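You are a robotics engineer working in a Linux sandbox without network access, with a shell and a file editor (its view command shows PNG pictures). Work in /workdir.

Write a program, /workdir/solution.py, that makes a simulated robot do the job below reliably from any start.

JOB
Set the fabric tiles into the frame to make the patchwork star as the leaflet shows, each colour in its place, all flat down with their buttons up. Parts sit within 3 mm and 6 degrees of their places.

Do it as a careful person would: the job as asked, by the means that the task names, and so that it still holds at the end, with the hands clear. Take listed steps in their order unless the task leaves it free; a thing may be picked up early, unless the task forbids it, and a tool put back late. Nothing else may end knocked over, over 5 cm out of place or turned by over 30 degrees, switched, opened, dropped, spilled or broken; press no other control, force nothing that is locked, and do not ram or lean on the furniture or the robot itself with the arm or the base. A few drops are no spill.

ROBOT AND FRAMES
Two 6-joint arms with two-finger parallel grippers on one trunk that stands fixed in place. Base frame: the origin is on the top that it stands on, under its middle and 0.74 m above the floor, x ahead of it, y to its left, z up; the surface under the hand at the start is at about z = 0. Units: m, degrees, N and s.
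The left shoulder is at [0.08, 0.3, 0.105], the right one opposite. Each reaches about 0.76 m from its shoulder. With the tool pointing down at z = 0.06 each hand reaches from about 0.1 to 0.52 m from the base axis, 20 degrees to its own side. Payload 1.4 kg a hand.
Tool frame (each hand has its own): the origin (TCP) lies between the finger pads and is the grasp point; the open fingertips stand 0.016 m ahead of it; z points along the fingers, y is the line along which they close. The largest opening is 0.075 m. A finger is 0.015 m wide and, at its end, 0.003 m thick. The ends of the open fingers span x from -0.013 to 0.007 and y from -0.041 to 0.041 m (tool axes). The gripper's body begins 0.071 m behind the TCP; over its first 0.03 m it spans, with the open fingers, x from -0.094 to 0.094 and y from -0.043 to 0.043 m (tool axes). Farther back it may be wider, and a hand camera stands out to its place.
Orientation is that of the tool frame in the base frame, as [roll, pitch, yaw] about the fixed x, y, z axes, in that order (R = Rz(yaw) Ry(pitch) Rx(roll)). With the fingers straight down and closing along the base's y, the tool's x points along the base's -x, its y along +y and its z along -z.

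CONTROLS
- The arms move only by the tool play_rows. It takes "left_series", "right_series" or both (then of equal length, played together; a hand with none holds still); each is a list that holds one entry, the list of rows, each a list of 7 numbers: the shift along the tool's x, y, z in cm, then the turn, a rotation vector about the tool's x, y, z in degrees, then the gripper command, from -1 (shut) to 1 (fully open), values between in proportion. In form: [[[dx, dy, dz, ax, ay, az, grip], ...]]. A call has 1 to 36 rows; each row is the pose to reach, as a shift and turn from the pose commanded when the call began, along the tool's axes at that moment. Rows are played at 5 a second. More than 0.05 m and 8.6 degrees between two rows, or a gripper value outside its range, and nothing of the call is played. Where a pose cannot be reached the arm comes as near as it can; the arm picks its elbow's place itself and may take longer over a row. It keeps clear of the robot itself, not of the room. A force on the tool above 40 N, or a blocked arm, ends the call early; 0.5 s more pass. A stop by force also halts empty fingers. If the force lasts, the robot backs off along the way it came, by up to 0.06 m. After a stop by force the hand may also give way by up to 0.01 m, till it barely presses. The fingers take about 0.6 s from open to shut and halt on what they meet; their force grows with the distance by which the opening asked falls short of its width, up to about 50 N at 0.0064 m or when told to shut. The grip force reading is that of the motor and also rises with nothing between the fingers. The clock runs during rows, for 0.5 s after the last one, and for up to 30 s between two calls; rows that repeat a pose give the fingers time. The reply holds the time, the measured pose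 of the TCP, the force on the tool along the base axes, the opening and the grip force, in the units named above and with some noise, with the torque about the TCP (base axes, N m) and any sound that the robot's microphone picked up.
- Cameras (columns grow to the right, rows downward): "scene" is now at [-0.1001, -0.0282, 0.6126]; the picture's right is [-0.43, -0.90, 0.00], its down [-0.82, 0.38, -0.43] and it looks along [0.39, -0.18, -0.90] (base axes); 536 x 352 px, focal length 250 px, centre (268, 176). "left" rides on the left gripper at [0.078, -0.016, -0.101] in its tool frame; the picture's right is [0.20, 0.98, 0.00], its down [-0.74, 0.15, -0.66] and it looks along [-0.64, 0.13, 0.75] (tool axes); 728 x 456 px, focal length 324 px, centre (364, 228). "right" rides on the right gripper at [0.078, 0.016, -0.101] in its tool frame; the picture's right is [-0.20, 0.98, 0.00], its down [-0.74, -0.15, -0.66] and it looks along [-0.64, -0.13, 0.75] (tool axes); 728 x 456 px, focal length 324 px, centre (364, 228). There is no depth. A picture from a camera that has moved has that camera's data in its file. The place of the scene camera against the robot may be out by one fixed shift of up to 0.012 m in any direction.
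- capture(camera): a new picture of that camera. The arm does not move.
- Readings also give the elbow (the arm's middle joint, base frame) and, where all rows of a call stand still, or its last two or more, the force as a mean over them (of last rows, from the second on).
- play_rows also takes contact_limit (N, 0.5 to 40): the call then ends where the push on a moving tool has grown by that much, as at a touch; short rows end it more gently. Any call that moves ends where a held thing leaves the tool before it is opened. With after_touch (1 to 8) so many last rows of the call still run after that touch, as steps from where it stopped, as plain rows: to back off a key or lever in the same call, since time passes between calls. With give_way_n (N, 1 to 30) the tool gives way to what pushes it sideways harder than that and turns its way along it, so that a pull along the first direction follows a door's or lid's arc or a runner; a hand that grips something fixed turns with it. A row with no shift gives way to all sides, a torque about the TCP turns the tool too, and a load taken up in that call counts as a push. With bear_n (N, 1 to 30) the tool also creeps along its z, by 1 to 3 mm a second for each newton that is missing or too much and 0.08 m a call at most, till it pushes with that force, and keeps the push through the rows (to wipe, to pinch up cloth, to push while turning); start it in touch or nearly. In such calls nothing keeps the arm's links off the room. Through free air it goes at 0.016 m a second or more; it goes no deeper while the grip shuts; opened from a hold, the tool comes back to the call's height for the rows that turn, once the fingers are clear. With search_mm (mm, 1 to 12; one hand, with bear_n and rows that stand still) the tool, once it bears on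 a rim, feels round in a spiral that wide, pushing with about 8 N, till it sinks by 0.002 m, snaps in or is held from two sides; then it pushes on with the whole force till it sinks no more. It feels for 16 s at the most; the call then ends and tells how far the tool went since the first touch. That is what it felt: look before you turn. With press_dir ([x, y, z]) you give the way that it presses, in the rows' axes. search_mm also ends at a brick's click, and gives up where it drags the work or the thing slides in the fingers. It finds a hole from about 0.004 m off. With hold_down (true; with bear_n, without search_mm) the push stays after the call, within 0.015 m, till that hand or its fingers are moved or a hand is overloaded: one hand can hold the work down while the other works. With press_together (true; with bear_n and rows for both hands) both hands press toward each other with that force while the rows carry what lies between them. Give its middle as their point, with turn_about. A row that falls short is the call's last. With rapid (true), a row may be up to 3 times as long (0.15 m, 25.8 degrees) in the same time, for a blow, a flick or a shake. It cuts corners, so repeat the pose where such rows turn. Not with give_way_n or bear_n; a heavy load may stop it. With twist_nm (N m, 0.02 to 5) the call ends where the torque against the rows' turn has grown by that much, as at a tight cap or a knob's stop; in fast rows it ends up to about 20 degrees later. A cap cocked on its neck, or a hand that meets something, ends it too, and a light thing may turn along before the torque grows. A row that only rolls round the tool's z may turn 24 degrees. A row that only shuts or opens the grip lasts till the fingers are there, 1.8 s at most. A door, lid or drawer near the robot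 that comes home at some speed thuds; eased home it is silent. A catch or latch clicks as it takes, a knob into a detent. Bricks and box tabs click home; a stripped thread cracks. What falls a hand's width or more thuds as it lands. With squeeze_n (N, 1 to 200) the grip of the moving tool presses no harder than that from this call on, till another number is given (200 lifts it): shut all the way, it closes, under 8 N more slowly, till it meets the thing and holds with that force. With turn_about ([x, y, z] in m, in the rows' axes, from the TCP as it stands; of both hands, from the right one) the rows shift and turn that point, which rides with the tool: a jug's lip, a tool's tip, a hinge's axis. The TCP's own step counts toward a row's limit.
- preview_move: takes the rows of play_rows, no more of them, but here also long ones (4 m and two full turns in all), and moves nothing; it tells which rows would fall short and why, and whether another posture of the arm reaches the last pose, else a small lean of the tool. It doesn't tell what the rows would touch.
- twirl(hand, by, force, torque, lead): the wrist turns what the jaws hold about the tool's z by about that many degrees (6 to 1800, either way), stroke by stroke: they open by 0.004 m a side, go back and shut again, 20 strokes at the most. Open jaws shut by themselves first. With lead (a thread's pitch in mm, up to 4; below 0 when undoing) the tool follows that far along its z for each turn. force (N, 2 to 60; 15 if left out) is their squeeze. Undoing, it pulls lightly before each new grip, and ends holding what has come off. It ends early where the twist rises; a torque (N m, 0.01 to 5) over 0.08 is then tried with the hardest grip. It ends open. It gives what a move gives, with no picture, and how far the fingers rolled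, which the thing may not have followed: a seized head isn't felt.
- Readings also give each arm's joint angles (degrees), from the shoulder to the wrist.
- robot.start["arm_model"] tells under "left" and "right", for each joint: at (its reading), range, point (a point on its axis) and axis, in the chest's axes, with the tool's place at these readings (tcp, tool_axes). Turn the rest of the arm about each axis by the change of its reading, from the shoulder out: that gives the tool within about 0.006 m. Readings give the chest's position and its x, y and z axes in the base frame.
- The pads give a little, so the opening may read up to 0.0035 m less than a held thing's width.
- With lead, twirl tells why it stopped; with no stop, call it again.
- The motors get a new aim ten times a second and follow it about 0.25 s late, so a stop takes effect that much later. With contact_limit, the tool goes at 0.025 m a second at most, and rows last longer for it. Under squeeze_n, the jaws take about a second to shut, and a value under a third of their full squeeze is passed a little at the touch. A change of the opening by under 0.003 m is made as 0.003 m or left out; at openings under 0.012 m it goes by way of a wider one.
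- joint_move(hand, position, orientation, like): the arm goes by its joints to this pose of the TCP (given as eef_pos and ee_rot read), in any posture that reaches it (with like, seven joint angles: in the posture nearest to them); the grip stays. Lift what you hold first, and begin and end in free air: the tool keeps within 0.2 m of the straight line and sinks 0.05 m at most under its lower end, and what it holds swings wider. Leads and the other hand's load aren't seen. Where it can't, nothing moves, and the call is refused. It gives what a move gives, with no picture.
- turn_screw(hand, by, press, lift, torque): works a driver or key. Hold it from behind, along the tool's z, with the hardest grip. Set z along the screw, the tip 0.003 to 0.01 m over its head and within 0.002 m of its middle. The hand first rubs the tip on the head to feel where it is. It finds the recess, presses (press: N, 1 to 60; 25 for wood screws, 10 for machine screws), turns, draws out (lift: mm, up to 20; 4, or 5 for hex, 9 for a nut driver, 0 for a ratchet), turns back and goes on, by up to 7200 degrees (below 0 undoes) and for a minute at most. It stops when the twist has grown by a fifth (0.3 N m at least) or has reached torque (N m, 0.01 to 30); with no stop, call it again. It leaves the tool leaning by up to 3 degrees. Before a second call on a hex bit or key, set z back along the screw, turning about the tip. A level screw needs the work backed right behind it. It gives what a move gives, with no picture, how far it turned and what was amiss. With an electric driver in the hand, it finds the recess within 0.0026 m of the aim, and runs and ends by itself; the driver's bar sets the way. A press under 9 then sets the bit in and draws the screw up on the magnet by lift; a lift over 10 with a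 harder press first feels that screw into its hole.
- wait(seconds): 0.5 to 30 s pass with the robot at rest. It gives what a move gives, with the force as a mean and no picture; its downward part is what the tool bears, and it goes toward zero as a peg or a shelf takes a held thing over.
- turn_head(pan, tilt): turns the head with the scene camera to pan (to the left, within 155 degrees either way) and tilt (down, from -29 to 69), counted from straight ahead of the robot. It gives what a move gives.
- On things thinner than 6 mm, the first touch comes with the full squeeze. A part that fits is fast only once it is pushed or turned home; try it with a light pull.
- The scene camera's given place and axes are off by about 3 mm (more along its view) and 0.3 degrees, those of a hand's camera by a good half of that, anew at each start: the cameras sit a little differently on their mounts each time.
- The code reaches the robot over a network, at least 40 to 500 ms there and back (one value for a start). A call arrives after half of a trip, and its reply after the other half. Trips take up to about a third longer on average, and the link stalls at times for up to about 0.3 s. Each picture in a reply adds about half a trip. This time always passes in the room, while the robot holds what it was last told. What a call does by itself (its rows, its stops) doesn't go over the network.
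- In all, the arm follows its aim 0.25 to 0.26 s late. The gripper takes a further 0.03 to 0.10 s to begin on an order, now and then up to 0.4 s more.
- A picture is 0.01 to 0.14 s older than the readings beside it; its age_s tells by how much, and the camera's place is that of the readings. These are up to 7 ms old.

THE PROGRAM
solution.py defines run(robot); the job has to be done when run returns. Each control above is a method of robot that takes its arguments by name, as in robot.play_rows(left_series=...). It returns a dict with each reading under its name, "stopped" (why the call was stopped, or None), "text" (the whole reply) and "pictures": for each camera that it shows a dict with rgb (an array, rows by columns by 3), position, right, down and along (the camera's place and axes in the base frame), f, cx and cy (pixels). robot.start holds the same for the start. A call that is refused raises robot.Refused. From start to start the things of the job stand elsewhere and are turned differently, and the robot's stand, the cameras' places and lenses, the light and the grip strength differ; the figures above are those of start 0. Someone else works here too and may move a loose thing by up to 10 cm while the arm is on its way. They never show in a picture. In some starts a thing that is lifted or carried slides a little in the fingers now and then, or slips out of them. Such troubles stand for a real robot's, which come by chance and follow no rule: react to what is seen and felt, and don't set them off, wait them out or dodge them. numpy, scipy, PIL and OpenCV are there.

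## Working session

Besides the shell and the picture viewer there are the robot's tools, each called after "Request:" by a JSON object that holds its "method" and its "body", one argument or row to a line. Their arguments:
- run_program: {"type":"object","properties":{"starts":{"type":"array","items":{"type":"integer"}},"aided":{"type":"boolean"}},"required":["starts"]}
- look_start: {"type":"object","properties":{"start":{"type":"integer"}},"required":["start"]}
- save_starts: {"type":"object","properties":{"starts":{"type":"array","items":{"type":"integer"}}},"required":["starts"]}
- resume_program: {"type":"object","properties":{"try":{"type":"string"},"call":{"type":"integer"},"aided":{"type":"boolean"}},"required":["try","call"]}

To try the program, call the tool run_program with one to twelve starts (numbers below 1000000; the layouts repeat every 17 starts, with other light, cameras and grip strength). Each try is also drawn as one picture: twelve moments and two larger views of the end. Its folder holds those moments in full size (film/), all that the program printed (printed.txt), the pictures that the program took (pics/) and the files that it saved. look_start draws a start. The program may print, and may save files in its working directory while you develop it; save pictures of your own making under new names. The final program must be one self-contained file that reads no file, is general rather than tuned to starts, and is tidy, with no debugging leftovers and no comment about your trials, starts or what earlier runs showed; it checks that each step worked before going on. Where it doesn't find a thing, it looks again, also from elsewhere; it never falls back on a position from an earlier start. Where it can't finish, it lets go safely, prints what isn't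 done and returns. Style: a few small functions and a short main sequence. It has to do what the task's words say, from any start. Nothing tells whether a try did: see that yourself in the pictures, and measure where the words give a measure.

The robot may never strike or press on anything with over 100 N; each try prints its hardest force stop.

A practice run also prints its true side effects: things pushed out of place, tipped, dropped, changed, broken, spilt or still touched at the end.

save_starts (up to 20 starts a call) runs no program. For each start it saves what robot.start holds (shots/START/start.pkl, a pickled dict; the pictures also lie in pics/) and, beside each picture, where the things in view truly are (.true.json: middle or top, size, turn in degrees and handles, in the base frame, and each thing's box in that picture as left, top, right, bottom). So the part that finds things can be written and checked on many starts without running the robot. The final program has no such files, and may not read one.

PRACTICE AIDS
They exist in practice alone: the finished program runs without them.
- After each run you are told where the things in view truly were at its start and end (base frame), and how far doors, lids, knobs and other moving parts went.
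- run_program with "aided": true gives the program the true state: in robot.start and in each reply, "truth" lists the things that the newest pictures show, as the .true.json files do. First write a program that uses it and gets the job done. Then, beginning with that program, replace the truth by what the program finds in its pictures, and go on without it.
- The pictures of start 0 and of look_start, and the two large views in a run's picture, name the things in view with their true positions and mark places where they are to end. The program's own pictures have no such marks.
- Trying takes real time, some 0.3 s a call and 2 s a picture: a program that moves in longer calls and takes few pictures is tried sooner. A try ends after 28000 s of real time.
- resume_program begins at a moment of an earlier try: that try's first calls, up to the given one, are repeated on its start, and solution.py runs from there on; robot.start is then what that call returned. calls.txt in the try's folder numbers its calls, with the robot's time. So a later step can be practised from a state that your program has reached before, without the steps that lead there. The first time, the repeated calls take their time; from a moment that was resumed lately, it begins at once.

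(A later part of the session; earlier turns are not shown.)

View /workdir/v/a.png

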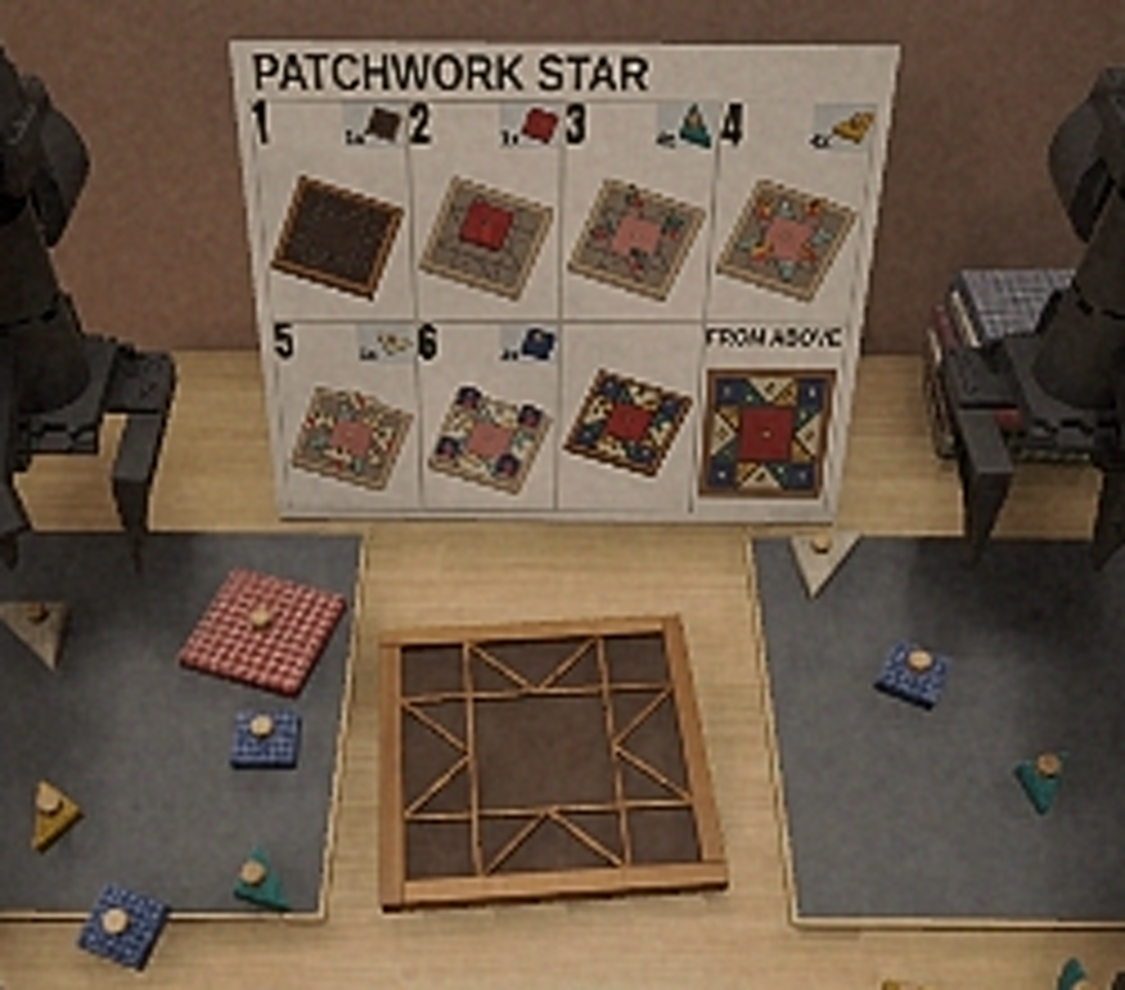

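```bash
cd /workdir
cat > solution.py <<'E'
import numpy as np, pickle, time
from scipy.spatial.transform import Rotation as Rot
def run(robot):
    log=[]
    def rec(tag,r):
        log.append((tag,r)); 
        print('==',tag, list(r.get('pictures',{}).keys())); print(r['text'])
        return r
    print([m for m in dir(robot) if not m.startswith('_')])
    print(robot.start.keys())
    def jm(h,p,o):
        try:
            rec('jm %s %s'%(p,o),robot.joint_move(hand=h,position=p,orientation=o))
        except robot.Refused as e:
            print('refused',p,o,e)
    rec('rows',robot.play_rows(left_series=[[[0,0,-2,0,0,0,1],[0,0,-4,0,0,0,1]]]))
    rec('prev',robot.preview_move(left_series=[[[0,0,-2,0,0,0,1],[-50,0,-4,0,0,0,1]]]))
    jm('left',[0.32,0.0,0.16],[180,0,180])
    rec('cap',robot.capture(camera='left'))
    jm('left',[0.25,0.0,0.12],[180,0,180])
    rec('cap',robot.capture(camera='left'))
    jm('left',[0.25,0.0,0.15],[180,-30,180])
    rec('cap',robot.capture(camera='left'))
    jm('left',[0.30,0.0,0.06],[180,0,180])
    rec('cap',robot.capture(camera='left'))
    rec('rows',robot.play_rows(left_series=[[[0,0,0,0,0,0,-1]]]))
    rec('cap',robot.capture(camera='left'))
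    jm('left',[0.42,-0.1,0.08],[180,0,180])
    rec('cap',robot.capture(camera='left'))
    jm('left',[0.325,0.185,0.08],[180,0,180])
    rec('rows',robot.play_rows(left_series=[[[0,0,0,0,0,0,0]]]))
    rec('cap',robot.capture(camera='left'))
    jm('left',[0.266,0.317,0.06],[180,0,180])
    rec('cap',robot.capture(camera='left'))
    rec('head',robot.turn_head(pan=0,tilt=50))
    rec('cap',robot.capture(camera='scene'))
    pickle.dump(log,open('log.pkl','wb'))
E
```

```text
(no output)
```

Request:
{"method": "run_program", "body": {
  "starts": [4],
  "aided": true
}}

```text
start 4: the program ran to its end; ended at 14 s after 21 calls; force stops 0; side effects: none; picture: runs/003_start4/film.png
truly, at the start (base frame, m): patchwork frame middle [0.319, 0.005, 0.009], turned -85.0 degrees; large square tile middle [0.415, 0.198, 0.02], turned 162.0 degrees; large triangle tile middle [0.499, 0.414, 0.02], turned -139.0 degrees; small triangle tile middle [0.317, 0.394, 0.02], turned -83.0 degrees; small triangle tile middle [0.266, 0.317, 0.02], turned 54.0 degrees; small square tile middle [0.325, 0.185, 0.02], turned -88.0 degrees; large triangle tile middle [0.409, 0.363, 0.02], turned 91.0 degrees; small triangle tile middle [0.224, 0.168, 0.02], turned -107.0 degrees; small square tile middle [0.191, 0.252, 0.017], turned 71.0 degrees; large triangle tile middle [0.481, -0.207, 0.02], turned -170.0 degrees; small triangle tile middle [0.156, -0.312, 0.012], turned -121.0 degrees; small square tile middle [0.383, -0.246, 0.02], turned -117.0 degrees; large triangle tile middle [0.358, -0.397, 0.02], turned 20.0 degrees; small triangle tile middle [0.296, -0.321, 0.02], turned -164.0 degrees; small triangle tile middle [0.143, -0.206, 0.012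], turned 162.0 degrees; small square tile middle [0.282, -0.434, 0.02], turned 177.0 degrees
truly, at the end (base frame, m): patchwork frame middle [0.319, 0.005, 0.009], turned -85.0 degrees; large square tile middle [0.415, 0.198, 0.02], turned 162.0 degrees; large triangle tile middle [0.499, 0.414, 0.02], turned -139.0 degrees; small triangle tile middle [0.317, 0.394, 0.02], turned -83.0 degrees; small triangle tile middle [0.266, 0.317, 0.02], turned 54.0 degrees; small square tile middle [0.325, 0.185, 0.02], turned -88.0 degrees; large triangle tile middle [0.409, 0.363, 0.02], turned 91.0 degrees; small triangle tile middle [0.224, 0.168, 0.02], turned -107.0 degrees; small triangle tile middle [0.197, 0.368, 0.019], turned -82.0 degrees; small square tile middle [0.191, 0.252, 0.017], turned 71.0 degrees; large triangle tile middle [0.481, -0.207, 0.02], turned -170.0 degrees; small triangle tile middle [0.156, -0.312, 0.012], turned -121.0 degrees; small square tile middle [0.383, -0.246, 0.02], turned -117.0 degrees; large triangle tile middle [0.358, -0.397, 0.02], turned 20.0 degrees; small triangle tile middle [0.296, -0.321, 0.02], turned -164.0 degrees; small triangle tile middle [0.143, -0.206, 0.012], turned 162.0 degrees
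, 0.0], [-0.0001, 1.0, 0.0], [0.0, 0.0, 1.0]]
head pan, tilt: [0.6, 58.7]
== rows []
clock: 10.2
left_eef_pos: [0.327, 0.187, 0.0799]
left_ee_rot: [179.6, -0.3, -179.2]
left_wrist_force: [5.0, -0.9, 0.9]
left_mean force: [4.32, -0.72, 1.75]
left_torque: [0.07, 0.03, 0.05]
left_finger_gap: 0.038
left_grip_force: 0.1
left_joint angles: [20.0, 13.9, 0.0, 99.2, 67.3, 90.3, 20.8]
left_elbow: [0.1382, 0.2709, 0.361]
right_eef_pos: [0.3974, -0.2946, 0.122]
right_ee_rot: [179.5, -1.3, 179.9]
right_wrist_force: [-0.2, 0.0, 0.3]
right_mean force: [-0.13, 0.44, -0.02]
right_torque: [0.0, -0.01, 0.02]
right_finger_gap: 0.075
right_grip_force: 0.1
right_joint angles: [0.6, 25.9, 0.0, 73.7, 81.7, 89.5, 0.7]
right_elbow: [0.195, -0.2989, 0.3431]
left joints allow a turn about the tool's z of: [140.0, -100.0]
chest position: [0.0001, 0.0002, 0.105]
chest axes: [[1.0, 0.0, 0.0], [0.0, 1.0, 0.0], [0.0, 0.0, 1.0]]
head pan, tilt: [0.6, 58.7]
== cap ['left']
taken
== jm [0.266, 0.317, 0.06] [180, 0, 180] []
clock: 11.6
left_eef_pos: [0.2624, 0.315, 0.0608]
left_ee_rot: [179.8, -1.6, -177.9]
left_wrist_force: [3.2, -0.8, 1.0]
left_torque: [0.0, 0.06, 0.07]
left_finger_gap: 0.038
left_grip_force: 0.0
left_joint angles: [-3.7, -2.0, 0.0, 121.6, 61.9, 90.2, -1.6]
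left_elbow: [0.0711, 0.301, 0.3691]
right_eef_pos: [0.3974, -0.2945, 0.1219]
right_ee_rot: [179.5, -1.3, 179.9]
right_wrist_force: [0.4, -0.5, -0.6]
right_torque: [0.01, -0.01, -0.01]
right_finger_gap: 0.075
right_grip_force: 0.1
right_joint angles: [0.6, 25.9, 0.0, 73.7, 81.7, 89.5, 0.7]
right_elbow: [0.195, -0.2981, 0.343]
chest position: [0.0001, 0.0002, 0.105]
chest axes: [[1.0, 0.0001, 0.0], [-0.0001, 1.0, 0.0], [0.0, 0.0, 1.0]]
head pan, tilt: [0.6, 58.7]
== cap ['left']
taken
== head []
clock: 13.2
left_eef_pos: [0.2663, 0.3175, 0.0601]
left_ee_rot: [179.8, -0.6, -179.6]
left_wrist_force: [4.3, -0.4, 1.1]
left_torque: [0.03, 0.1, 0.09]
left_finger_gap: 0.038
left_grip_force: 0.1
left_joint angles: [-3.9, -2.0, 0.0, 121.7, 61.0, 90.2, -3.5]
left_elbow: [0.0711, 0.301, 0.3691]
right_eef_pos: [0.3974, -0.2946, 0.1219]
right_ee_rot: [179.5, -1.3, 179.9]
right_wrist_force: [-1.5, -0.1, -0.6]
right_torque: [-0.03, 0.0, 0.02]
right_finger_gap: 0.075
right_grip_force: 0.0
right_joint angles: [0.6, 25.9, 0.0, 73.7, 81.7, 89.5, 0.7]
right_elbow: [0.1951, -0.2988, 0.343]
chest position: [0.0001, 0.0002, 0.105]
chest axes: [[1.0, 0.0, 0.0], [0.0, 1.0, 0.0], [0.0, 0.0, 1.0]]
head pan, tilt: [-0.1, 50.1]
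== cap ['scene']
taken
```

```bash
cd /workdir && ls runs/003_start4 runs/003_start4/pics; cat runs/003_start4/calls.txt | cut -c1-150; grep -v -e ^right -e ^chest -e ^head -e elbow -e torque -e grip_force runs/003_start4/printed.txt | head -70
```

```text
runs/003_start4:
calls.txt
film
film.png
log.pkl
pics
printed.txt
solution.py

runs/003_start4/pics:
000_left.json
000_left.png
000_right.json
000_right.png
000_scene.json
000_scene.png
004_left.json
004_left.png
006_left.json
006_left.png
008_left.json
008_left.png
011_left.json
011_left.png
013_left.json
013_left.png
015_left.json
015_left.png
018_left.json
018_left.png
021_left.json
021_left.png
023_scene.json
023_scene.png
1 1.1 s play_rows
2 1.3 s preview_move
3 1.8 s capture
4 3.4 s joint_move
5 3.6 s capture
6 4.1 s capture
7 5.3 s joint_move
8 5.5 s capture
9 6.9 s play_rows
10 7.2 s capture
11 7.7 s capture
12 9.0 s joint_move
13 10.2 s play_rows
14 10.3 s capture
15 11.6 s joint_move
16 11.8 s capture
17 13.2 s turn_head
18 13.4 s capture
['Refused', 'start']
== rows []
clock: 1.1
left_eef_pos: [0.3997, 0.2941, 0.1524]
left_ee_rot: [-179.4, 0.8, -179.9]
left_wrist_force: [-7.5, 0.6, -3.5]
left_finger_gap: 0.075
left_joint angles: [0.6, 25.3, 0.0, 67.1, 86.7, 89.4, 0.7]
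left hand out of reach, approached as far as the arm can: row 2 (row 2: joint 4 at its end (1 is at the shoulder); short by 0.005 m and 0.0 degrees)
left joints allow a turn about the tool's z of: [120.0, -120.0]
== prev []
left hand would fall short: row 1, 2 (row 1: joint 4 at its end (1 is at the shoulder); short by 0.019 m and 0.0 degrees; no clear posture reaches the last pose from here)
refused [0.32, 0.0, 0.16] [180, 0, 180] it found no way there; nothing moved
== cap ['left']
taken
== jm [0.25, 0.0, 0.12] [180, 0, 180] []
clock: 3.4
left_eef_pos: [0.2477, 0.0, 0.1217]
left_ee_rot: [180.0, -0.6, 177.4]
left_wrist_force: [1.0, -3.5, 2.4]
left_finger_gap: 0.075
left_joint angles: [52.3, 24.8, 0.0, 75.2, 80.4, 89.5, 49.7]
== cap ['left']
taken
refused [0.25, 0.0, 0.15] [180, -30, 180] it found no way there; nothing moved
== cap ['left']
taken
== jm [0.3, 0.0, 0.06] [180, 0, 180] []
clock: 5.3
left_eef_pos: [0.2967, 0.0015, 0.0637]
left_ee_rot: [179.5, -0.7, -178.9]
left_wrist_force: [1.3, -1.4, 1.2]
left_finger_gap: 0.075
left_joint angles: [46.6, 32.4, 0.0, 76.8, 71.6, 89.8, 47.7]
== cap ['left']
taken
== rows []
clock: 6.9
left_eef_pos: [0.2996, -0.0008, 0.0633]
left_ee_rot: [-179.8, -0.1, -179.5]
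left_wrist_force: [0.9, -1.1, 1.6]
left_mean force: [0.51, -0.99, 1.22]
left_finger_gap: 0.0
left_joint angles: [46.5, 32.4, 0.0, 76.8, 70.7, 89.8, 47.0]
left joints allow a turn about the tool's z of: [170.0, -70.0]
== cap ['left']
taken
refused [0.42, -0.1, 0.08] [180, 0, 180] it found no way there; nothing moved
== cap ['left']
taken
== jm [0.325, 0.185, 0.08] [180, 0, 180] []
clock: 9.0
left_eef_pos: [0.3267, 0.1855, 0.0813]
left_ee_rot: [179.6, -0.3, -177.5]
left_wrist_force: [3.4, -0.4, 1.9]
left_finger_gap: 0.0
left_joint angles: [20.0, 13.9, 0.0, 98.9, 67.6, 90.3, 22.6]
== rows []
clock: 10.2
left_eef_pos: [0.327, 0.187, 0.0799]
left_ee_rot: [179.6, -0.3, -179.2]
left_wrist_force: [5.0, -0.9, 0.9]
left_mean force: [4.32, -0.72, 1.75]
left_finger_gap: 0.038
left_joint angles: [20.0, 13.9, 0.0, 99.2, 67.3, 90.3, 20.8]
left joints allow a turn about the tool's z of: [140.0, -100.0]
== cap ['left']
taken
== jm [0.266, 0.317, 0.06] [180, 0, 180] []
clock: 11.6
```

```bash
cd /workdir && python3 -c "
import cv2,numpy as np
L=[cv2.imread(f'runs/003_start4/pics/{n:03d}_left.png') for n in (6,13,18,21)]
cv2.imwrite('v/a.png',np.vstack([np.hstack(L[:2]),np.hstack(L[2:])]))
"
```

```text
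(no output)
```

View /workdir/v/a.png

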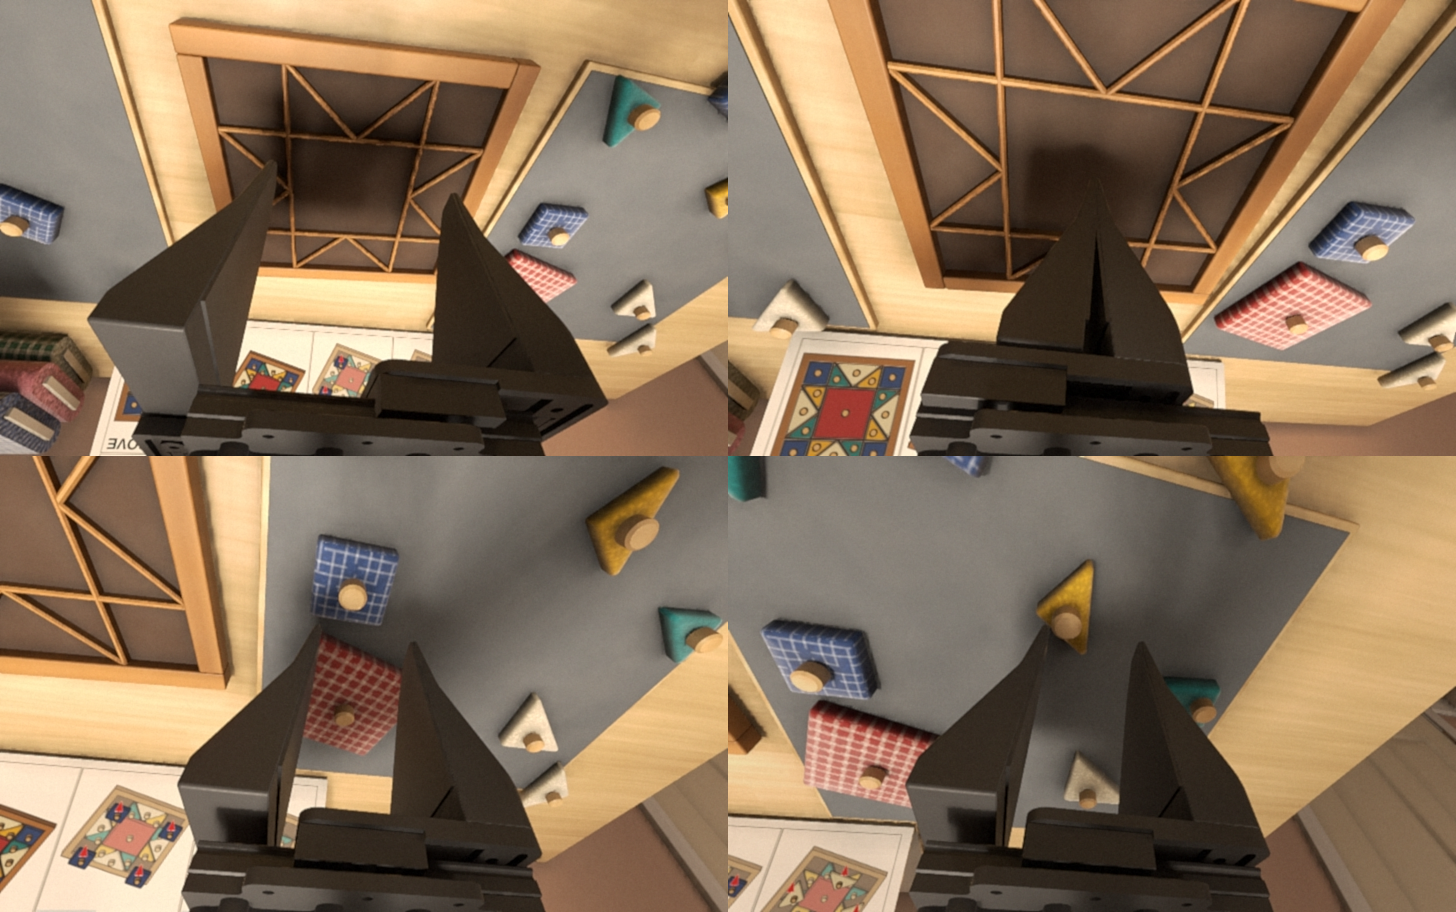

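```bash
cd /workdir && python3 -c "
import cv2,numpy as np,pickle
a=cv2.imread('runs/003_start4/pics/013_left.png')
b=cv2.imread('runs/003_start4/pics/021_left.png')
c=pickle.load(open('shots/0/start.pkl','rb'))['pictures']['right']['rgb'][:,:,::-1]
z=lambda im:cv2.resize(im,(480,420),interpolation=cv2.INTER_CUBIC)
cv2.imwrite('v/a.png',np.vstack([np.hstack([z(a[316:456,40:200]),z(c[265:405,260:420]),z(a[20:125,130:250])]),np.hstack([z(a[40:145,240:400]),z(b[150:255,30:150]),z(a[190:295,575:695])])]))
"
```

```text
(no output)
```

View /workdir/v/a.png

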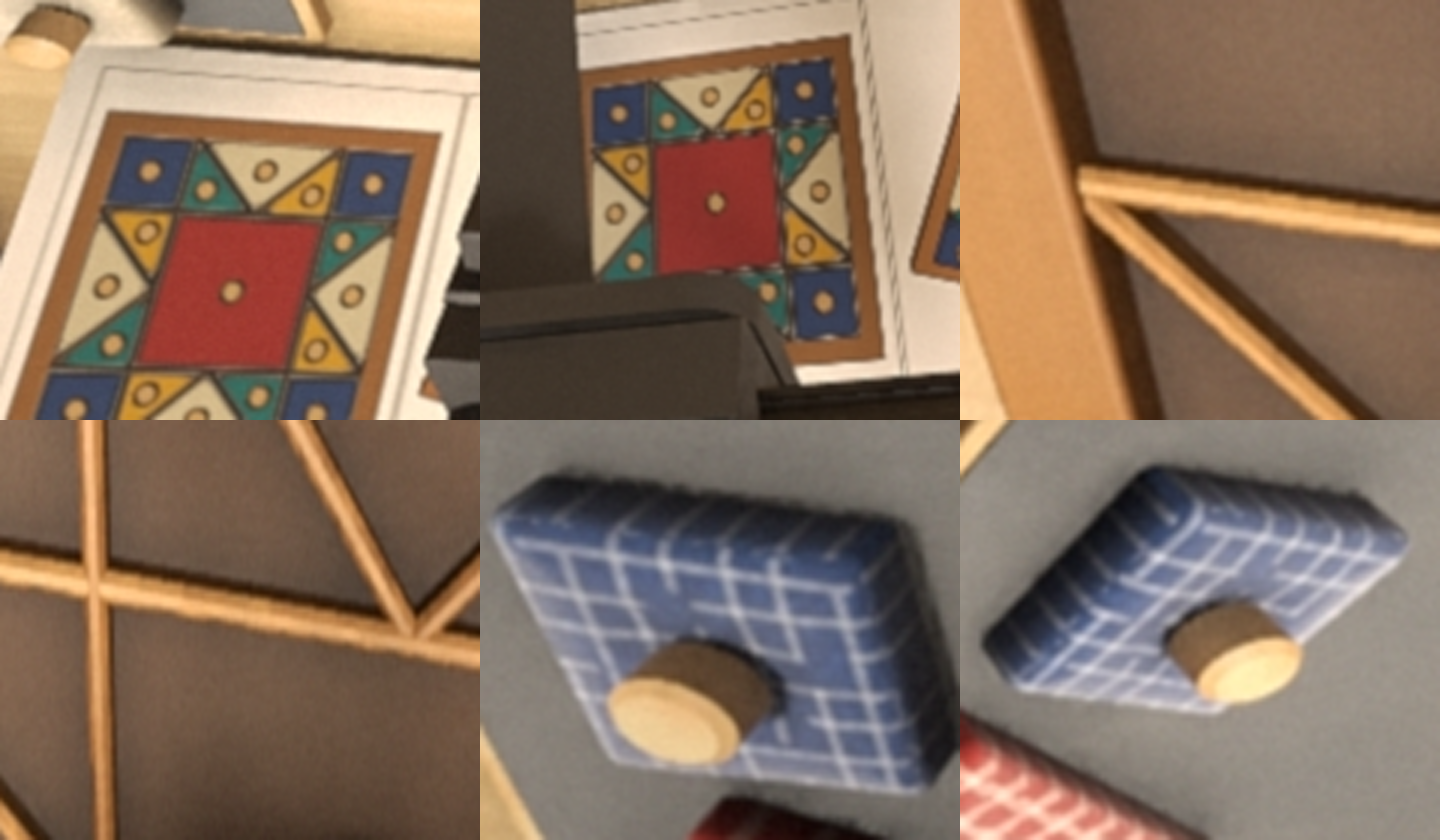

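```bash
cd /workdir && cat > /tmp/k.py <<'E'
import pickle,numpy as np
from scipy.spatial.transform import Rotation as Rot
np.set_printoptions(precision=4,suppress=True,linewidth=150)
def poe(m,q):
    T=np.eye(4);out=[]
    for j in range(7):
        a=np.array(m['axis'][j]);p=np.array(m['point'][j])
        out.append((T[:3,:3]@p+T[:3,3],T[:3,:3]@a))
        R=Rot.from_rotvec(a*np.radians(q[j]-m['at'][j])).as_matrix()
        E=np.eye(4);E[:3,:3]=R;E[:3,3]=p-R@p
        T=T@E
    return out,T[:3,:3]@m['tcp']+T[:3,3],T[:3,:3]@np.array(m['tool_axes']).T,T[:3,:3]@np.array(m['tool_axes'])
for h in ('left','right'):
    A=[]
    for s in range(20):
        d=pickle.load(open(f'shots/{s}/start.pkl','rb'))
        o,t,R,R2=poe(d['arm_model'][h],[0,0,0,90,90,90,0])
        A.append(np.vstack([[np.r_[p,a] for p,a in o],np.r_[t,t],np.c_[R,R2]]))
    A=np.array(A);print(h);print(A.mean(0));print(A.std(0).max(1))
E
python3 /tmp/k.py
```

```text
left
[[ 0.06    0.3    -0.0409  0.      0.     -1.    ]
 [ 0.08    0.3    -0.     -0.      1.      0.    ]
 [ 0.08    0.3    -0.      0.      0.      0.    ]
 [ 0.08    0.3     0.264  -0.      1.     -0.    ]
 [ 0.325   0.3     0.324  -0.      1.     -0.    ]
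 [ 0.3645  0.3     0.25    1.      0.     -0.    ]
 [ 0.325   0.3     0.2147  0.      0.      1.    ]
 [ 0.281   0.3     0.0837  0.281   0.3     0.0837]
 [-1.      0.     -0.     -0.9997  0.0001  0.0242]
 [ 0.      1.     -0.      0.0001  1.     -0.0001]
 [ 0.     -0.     -1.     -0.0242 -0.0001 -0.9997]]
[0.     0.0001 0.     0.0001 0.0001 0.0001 0.0001 0.     0.0049 0.0001 0.0049]
right
[[ 0.06   -0.3    -0.0409  0.      0.      1.    ]
 [ 0.08   -0.3    -0.      0.      1.      0.    ]
 [ 0.08   -0.3    -0.      0.      0.      0.    ]
 [ 0.08   -0.3     0.264   0.      1.      0.    ]
 [ 0.325  -0.3     0.324   0.      1.      0.    ]
 [ 0.3645 -0.3     0.25   -1.     -0.     -0.    ]
 [ 0.325  -0.3     0.2147 -0.      0.     -1.    ]
 [ 0.281  -0.3     0.0837  0.281  -0.3     0.0837]
 [-1.     -0.     -0.     -0.9992 -0.0002  0.0394]
 [ 0.      1.      0.     -0.0002  1.      0.0001]
 [-0.      0.     -1.     -0.0394  0.0001 -0.9992]]
[0.     0.0001 0.     0.0001 0.0001 0.0001 0.0001 0.     0.0081 0.0001 0.0081]
```

```bash
cd /workdir && mkdir -p dev && cat > dev/kin.py <<'E'
import numpy as np
from scipy.spatial.transform import Rotation

DOWN = np.diag([-1.0, 1.0, -1.0])
TCP_FROM_WRIST = np.array([0.044, 0.0, 0.1663])


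def rot(axis, angle):
    c, s = np.cos(angle), np.sin(angle)
    i, j = {"x": (1, 2), "y": (2, 0), "z": (0, 1)}[axis]
    R = np.eye(3)
    R[i, i] = R[j, j] = c
    R[i, j], R[j, i] = -s, s
    return R


def pose(R=np.eye(3), p=(0, 0, 0)):
    T = np.eye(4)
    T[:3, :3], T[:3, 3] = R, p
    return T


def inv(T):
    return pose(T[:3, :3].T, -T[:3, :3].T @ T[:3, 3])


def rotvec(T):
    return Rotation.from_matrix(T[:3, :3]).as_rotvec()


def fk(side, q):
    A = rot("z", q[0])
    pitch = np.cumsum(q[1:4])
    p = (np.array([0.02, 0, 0.105]) + rot("y", pitch[0]) @ [0, 0, 0.264]
         + rot("y", pitch[1]) @ [0.245, 0, 0.06] + rot("y", pitch[2]) @ [0, 0, -0.074])
    R = A @ rot("y", pitch[2]) @ rot("x", q[4]) @ rot("z", q[5]) @ DOWN
    return pose(R, np.array([0.06, 0.3 * side, 0]) + A @ p + R @ TCP_FROM_WRIST)


def ik(side, T):
    w = T[:3, 3] - T[:3, :3] @ TCP_FROM_WRIST - [0.06, 0.3 * side, 0]
    az = np.arctan2(w[1], w[0])
    M = rot("z", -az) @ T[:3, :3] @ DOWN
    pitch, wy, roll = np.arctan2(M[0, 2], M[2, 2]), np.arcsin(-M[1, 2]), np.arctan2(M[1, 0], M[1, 1])
    r = np.hypot(w[0], w[1]) - 0.02 + 0.074 * np.sin(pitch)
    z = w[2] - 0.105 + 0.074 * np.cos(pitch)
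    a, b, d = 0.264, np.hypot(0.245, 0.06), np.hypot(r, z)
    if d > a + b - 1e-3:
        return None
    sh = np.arctan2(r, z) - np.arccos((a * a + d * d - b * b) / (2 * a * d))
    el = np.pi - np.arccos((a * a + b * b - d * d) / (2 * a * b)) - np.arctan2(0.245, 0.06)
    q = np.array([az, sh, el, pitch - sh - el, wy, roll])
    lo, hi = np.radians([[-145, -85, -85, -175, -85, -115], [145, 115, 83, -4, 85, 115]])
    return q if np.all((q > lo) & (q < hi)) else None


def joints(side, a):
    return np.radians([-side * a[0], a[1], a[3] - 90, a[4] - 90, side * (a[5] - 90), side * a[6]])


class Arm:
    def __init__(self, robot, name):
        self.robot, self.name, self.side = robot, name, 1 if name == "left" else -1
        self.take(robot.start)
        self.grip = 1.0
        r = robot.joint_move(hand=name, position=robot.start[name + "_eef_pos"], orientation=robot.start[name + "_ee_rot"])
        self.cmd = self.read
        self.take(r)

    def take(self, r):
        self.r = r
        self.read = pose(Rotation.from_euler("xyz", r[self.name + "_ee_rot"], degrees=True).as_matrix(), r[self.name + "_eef_pos"])
        self.q = joints(self.side, r[self.name + "_joint angles"])
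        return r

    def play(self, poses, **kw):
        for i in range(0, len(poses), 36):
            rows = []
            for T in poses[i:i + 36]:
                D = inv(self.cmd) @ T
                rows.append([*(D[:3, 3] * 100), *np.degrees(rotvec(D)), self.grip])
            r = self.robot.play_rows(**{self.name + "_series": [np.array(rows).tolist()]}, **kw)
            self.cmd = T
            self.take(r)
            if r['stopped'] or 'out of reach' in r['text']:
                print('STOP', r['stopped'], [l for l in r['text'].split('\n') if 'reach' in l])
        return r

    def move(self, T, hold=0, **kw):
        q0, q1 = ik(self.side, self.cmd), ik(self.side, T)
        if q0 is None: q0 = self.q
        n = 1
        while True:
            P = [self.cmd] + [fk(self.side, q0 + (q1 - q0) * (k + 1) / n) for k in range(n)]
            D = [inv(a) @ b for a, b in zip(P, P[1:])]
            if all(np.linalg.norm(d[:3, 3]) < 0.04 and np.linalg.norm(rotvec(d)) < 0.14 for d in D):
                break
            n += 1
        return self.play(P[1:] + [P[-1]] * hold, **kw)
E
cat > dev/e1.py <<'E'
import pickle
def run(robot):
    rng=np.random.default_rng(0)
    tr=robot.start['truth']
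    print(type(tr), tr if not isinstance(tr,list) else tr[0])
    th=tr['things'] if isinstance(tr,dict) else tr
    fr=[t for t in th if 'frame' in t['name']][0]
    c=np.array(fr['centre'])
    log=[]
    arms=[Arm(robot,n) for n in ('left','right')]
    for a in arms:
        a.park=fk(a.side,np.radians([50*a.side,0,10,-10,0,0]))
        a.move(a.park)
    for a in arms:
        base=np.array([.06,.3*a.side]); d=c[:2]-base
        if np.linalg.norm(d)>0.5: continue
        a.grip=-0.6
        n=0
        while n<40:
            roll=rng.uniform(-1.9,1.9)
            R=Rotation.from_rotvec(np.r_[rng.normal(0,.08,2),0]).as_matrix()@rot('z',np.arctan2(d[1],d[0])+roll)@DOWN
            z=rng.uniform(.055,.13)
            p=np.r_[c[:2]+rng.uniform(-.04,.04,2)+R[:2,0]*(z*.5),z]
            T=pose(R,p)
            if ik(a.side,T) is None: continue
            n+=1
            r1=a.move(T); r2=a.take(robot.wait(seconds=.5)); r3=a.take(robot.wait(seconds=1.))
            pic=robot.capture(camera=a.name)
            log.append(dict(arm=a.name,cmd=T,rs=[r1,r2,r3],pic=pic['pictures'][a.name],frame=fr))
        a.move(a.park)
    print(pic.keys())
    pickle.dump(log,open('log.pkl','wb'))
E
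cat dev/kin.py dev/e1.py > solution.py
```

```text
(no output)
```

Request:
{"method": "run_program", "body": {
  "starts": [4,9,10,22],
  "aided": true
}}

```text
start 4: the program ran to its end; ended at 486 s after 326 calls; force stops 0; side effects: none; picture: runs/004_start4/film.png
truly, at the start (base frame, m): patchwork frame middle [0.319, 0.005, 0.009], turned -85.0 degrees; large square tile middle [0.415, 0.198, 0.02], turned 162.0 degrees; large triangle tile middle [0.499, 0.414, 0.02], turned -139.0 degrees; small triangle tile middle [0.317, 0.394, 0.02], turned -83.0 degrees; small triangle tile middle [0.266, 0.317, 0.02], turned 54.0 degrees; small square tile middle [0.325, 0.185, 0.02], turned -88.0 degrees; large triangle tile middle [0.409, 0.363, 0.02], turned 91.0 degrees; small triangle tile middle [0.224, 0.168, 0.02], turned -107.0 degrees; small square tile middle [0.191, 0.252, 0.017], turned 71.0 degrees; large triangle tile middle [0.481, -0.207, 0.02], turned -170.0 degrees; small triangle tile middle [0.156, -0.312, 0.012], turned -121.0 degrees; small square tile middle [0.383, -0.246, 0.02], turned -117.0 degrees; large triangle tile middle [0.358, -0.397, 0.02], turned 20.0 degrees; small triangle tile middle [0.296, -0.321, 0.02], turned -164.0 degrees; small triangle tile middle [0.143, -0.206, 0.012], turned 162.0 degrees; small square tile middle [0.282, -0.434, 0.02], turned 177.0 degrees
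truly, at the end (base frame, m): patchwork frame middle [0.319, 0.005, 0.009], turned -85.0 degrees; large square tile middle [0.415, 0.198, 0.02], turned 162.0 degrees; large triangle tile middle [0.499, 0.414, 0.02], turned -139.0 degrees; small triangle tile middle [0.317, 0.394, 0.02], turned -83.0 degrees; small triangle tile middle [0.266, 0.317, 0.02], turned 54.0 degrees; small square tile middle [0.325, 0.185, 0.02], turned -88.0 degrees; large triangle tile middle [0.409, 0.363, 0.02], turned 91.0 degrees; small triangle tile middle [0.224, 0.168, 0.02], turned -107.0 degrees; small triangle tile middle [0.197, 0.368, 0.019], turned -82.0 degrees; small square tile middle [0.191, 0.252, 0.017], turned 71.0 degrees; large triangle tile middle [0.481, -0.207, 0.02], turned -170.0 degrees; small triangle tile middle [0.156, -0.312, 0.012], turned -121.0 degrees; small triangle tile middle [0.153, -0.397, 0.012], turned 152.0 degrees; small square tile middle [0.383, -0.246, 0.02], turned -117.0 degrees; large triangle tile middle [0.358, -0.397, 0.02], turned 20.0 degrees; small triangle tile middle [0.296, -0.321, 0.02], turned -164.0 degrees
<class 'list'> {'name': 'patchwork frame', 'centre': [0.319, 0.005, 0.009], 'size': [0.21, 0.21, 0.018], 'yaw': -85.0, 'tilt': 0, 'foot_top_z': [0.0, 0.018]}
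dict_keys(['stopped', 'text', 'taken', 'truth', 'pictures'])

start 9: the program ran to its end; ended at 245 s after 165 calls; force stops 0; side effects: none; picture: runs/004_start9/film.png
truly, at the start (base frame, m): patchwork frame middle [0.261, -0.201, 0.009], turned -100.0 degrees; large square tile middle [0.445, 0.01, 0.02], turned -84.0 degrees; large triangle tile middle [0.524, 0.111, 0.019], turned 44.0 degrees; small triangle tile middle [0.305, 0.03, 0.02], turned 72.0 degrees; small triangle tile middle [0.285, 0.101, 0.02], turned -93.0 degrees; small square tile middle [0.51, 0.235, 0.019], turned -125.0 degrees; large triangle tile middle [0.397, 0.129, 0.02], turned -126.0 degrees; small triangle tile middle [0.232, -0.032, 0.02], turned 24.0 degrees; small triangle tile middle [0.19, 0.172, 0.016], turned 167.0 degrees; small square tile middle [0.129, 0.069, 0.012], turned 130.0 degrees; large triangle tile middle [0.424, -0.379, 0.02], turned 138.0 degrees; small triangle tile middle [0.304, -0.392, 0.02], turned -85.0 degrees; small triangle tile middle [0.256, -0.599, 0.02], turned 105.0 degrees; small square tile middle [0.386, -0.59, 0.02], turned -153.0 degrees; large triangle tile middle [0.333, -0.478, 0.02], turned -171.0 degrees; small square tile middle [0.116, -0.462, 0.012], turned 94.0 degrees
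truly, at the end (base frame, m): patchwork frame middle [0.261, -0.201, 0.009], turned -100.0 degrees; large square tile middle [0.445, 0.01, 0.02], turned -84.0 degrees; large triangle tile middle [0.524, 0.111, 0.019], turned 44.0 degrees; small triangle tile middle [0.305, 0.03, 0.02], turned 72.0 degrees; small triangle tile middle [0.285, 0.101, 0.02], turned -93.0 degrees; small square tile middle [0.51, 0.235, 0.019], turned -125.0 degrees; large triangle tile middle [0.397, 0.129, 0.02], turned -126.0 degrees; small triangle tile middle [0.232, -0.032, 0.02], turned 24.0 degrees; small triangle tile middle [0.19, 0.172, 0.016], turned 167.0 degrees; small square tile middle [0.129, 0.069, 0.012], turned 130.0 degrees; large triangle tile middle [0.424, -0.379, 0.02], turned 138.0 degrees; small triangle tile middle [0.304, -0.392, 0.02], turned -85.0 degrees; small triangle tile middle [0.256, -0.599, 0.02], turned 105.0 degrees; small square tile middle [0.386, -0.59, 0.02], turned -153.0 degrees; large triangle tile middle [0.333, -0.478, 0.02], turned -171.0 degrees; small triangle tile middle [0.267, -0.469, 0.02], turned -13.0 degrees
<class 'list'> {'name': 'patchwork frame', 'centre': [0.261, -0.201, 0.009], 'size': [0.21, 0.21, 0.018], 'yaw': -100.0, 'tilt': 0, 'foot_top_z': [0.0, 0.018]}
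dict_keys(['stopped', 'text', 'taken', 'truth', 'pictures'])

start 10: the program ran to its end; ended at 461 s after 326 calls; force stops 0; side effects: none; picture: runs/004_start10/film.png
truly, at the start (base frame, m): patchwork frame middle [0.27, 0.104, 0.009], turned 91.0 degrees; large square tile middle [0.455, 0.286, 0.02], turned 166.0 degrees; large triangle tile middle [0.506, 0.45, 0.02], turned 58.0 degrees; small triangle tile middle [0.185, 0.452, 0.016], turned -177.0 degrees; small triangle tile middle [0.316, 0.388, 0.02], turned -96.0 degrees; small square tile middle [0.335, 0.278, 0.02], turned 84.0 degrees; large triangle tile middle [0.4, 0.445, 0.02], turned 16.0 degrees; small triangle tile middle [0.195, 0.322, 0.018], turned -3.0 degrees; small triangle tile middle [0.26, 0.505, 0.02], turned -36.0 degrees; small square tile middle [0.22, 0.385, 0.02], turned 64.0 degrees; large triangle tile middle [0.475, -0.033, 0.017], turned 7.0 degrees; small triangle tile middle [0.16, -0.048, 0.012], turned -91.0 degrees; small triangle tile middle [0.317, -0.297, 0.02], turned -90.0 degrees; small square tile middle [0.423, -0.176, 0.02], turned -72.0 degrees; large triangle tile middle [0.483, -0.3, 0.02], turned 68.0 degrees; small triangle tile middle [0.176, -0.231, 0.012], turned -14.0 degrees
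truly, at the end (base frame, m): patchwork frame middle [0.27, 0.104, 0.009], turned 91.0 degrees; large square tile middle [0.455, 0.286, 0.02], turned 166.0 degrees; large triangle tile middle [0.506, 0.45, 0.02], turned 58.0 degrees; small triangle tile middle [0.185, 0.452, 0.016], turned -177.0 degrees; small triangle tile middle [0.316, 0.388, 0.02], turned -96.0 degrees; small square tile middle [0.335, 0.278, 0.02], turned 84.0 degrees; large triangle tile middle [0.4, 0.445, 0.02], turned 16.0 degrees; small triangle tile middle [0.195, 0.322, 0.018], turned -3.0 degrees; small triangle tile middle [0.26, 0.505, 0.02], turned -36.0 degrees; small square tile middle [0.22, 0.385, 0.02], turned 64.0 degrees; large triangle tile middle [0.475, -0.033, 0.017], turned 7.0 degrees; small triangle tile middle [0.16, -0.048, 0.012], turned -91.0 degrees; small triangle tile middle [0.317, -0.297, 0.02], turned -90.0 degrees; small square tile middle [0.423, -0.176, 0.02], turned -72.0 degrees; large triangle tile middle [0.483, -0.3, 0.02], turned 68.0 degrees; small triangle tile middle [0.176, -0.231, 0.012], turned -14.0 degrees
<class 'list'> {'name': 'patchwork frame', 'centre': [0.27, 0.104, 0.009], 'size': [0.21, 0.21, 0.018], 'yaw': 91.0, 'tilt': 0, 'foot_top_z': [0.0, 0.018]}
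STOP stopped in row 8 (right hand): the arm was blocked (hand on something outside); the commanded pose is now the measured one []
STOP None ["right hand out of reach, approached as far as the arm can: row 16 (row 16: the arm would meet the robot's body; short by 0.004 m and 3.0 degrees)"]
dict_keys(['stopped', 'text', 'taken', 'truth', 'pictures'])

start 22: the program ran to its end; ended at 431 s after 326 calls; force stops 0; side effects: none; picture: runs/004_start22/film.png
truly, at the start (base frame, m): patchwork frame middle [0.363, 0.001, 0.009], turned -3.0 degrees; large square tile middle [0.445, 0.21, 0.02], turned -84.0 degrees; large triangle tile middle [0.541, 0.318, 0.014], turned -32.0 degrees; small triangle tile middle [0.317, 0.394, 0.02], turned -83.0 degrees; small triangle tile middle [0.298, 0.279, 0.02], turned 108.0 degrees; small square tile middle [0.325, 0.185, 0.02], turned -88.0 degrees; large triangle tile middle [0.368, 0.319, 0.02], turned 167.0 degrees; small triangle tile middle [0.245, 0.361, 0.02], turned -47.0 degrees; small triangle tile middle [0.132, 0.109, 0.012], turned 123.0 degrees; small square tile middle [0.148, 0.29, 0.012], turned -41.0 degrees; large triangle tile middle [0.361, -0.208, 0.02], turned 159.0 degrees; small triangle tile middle [0.067, -0.149, 0.012], turned 81.0 degrees; small square tile middle [0.305, -0.445, 0.019], turned -165.0 degrees; large triangle tile middle [0.493, -0.388, 0.02], turned -179.0 degrees; small triangle tile middle [0.278, -0.31, 0.02], turned -116.0 degrees; small triangle tile middle [0.283, -0.154, 0.02], turned 47.0 degrees
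truly, at the end (base frame, m): patchwork frame middle [0.363, 0.001, 0.009], turned -3.0 degrees; large square tile middle [0.445, 0.21, 0.02], turned -84.0 degrees; large triangle tile middle [0.541, 0.318, 0.014], turned -32.0 degrees; small triangle tile middle [0.317, 0.394, 0.02], turned -83.0 degrees; small triangle tile middle [0.298, 0.279, 0.02], turned 108.0 degrees; small square tile middle [0.325, 0.185, 0.02], turned -88.0 degrees; large triangle tile middle [0.368, 0.319, 0.02], turned 167.0 degrees; small triangle tile middle [0.245, 0.361, 0.02], turned -47.0 degrees; small triangle tile middle [0.132, 0.109, 0.012], turned 123.0 degrees; small square tile middle [0.148, 0.29, 0.012], turned -41.0 degrees; large triangle tile middle [0.361, -0.208, 0.02], turned 159.0 degrees; small triangle tile middle [0.146, -0.355, 0.012], turned 178.0 degrees; small triangle tile middle [0.067, -0.149, 0.012], turned 81.0 degrees; small square tile middle [0.305, -0.445, 0.019], turned -165.0 degrees; large triangle tile middle [0.493, -0.388, 0.02], turned -179.0 degrees; small triangle tile middle [0.278, -0.31, 0.02], turned -116.0 degrees
<class 'list'> {'name': 'patchwork frame', 'centre': [0.363, 0.001, 0.009], 'size': [0.21, 0.21, 0.018], 'yaw': -3.0, 'tilt': 0, 'foot_top_z': [0.0, 0.018]}
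dict_keys(['stopped', 'text', 'taken', 'truth', 'pictures'])
```

```bash
ls /workdir/runs
```

```text
002_start1
003_start4
004_start10
004_start22
004_start4
004_start9
```

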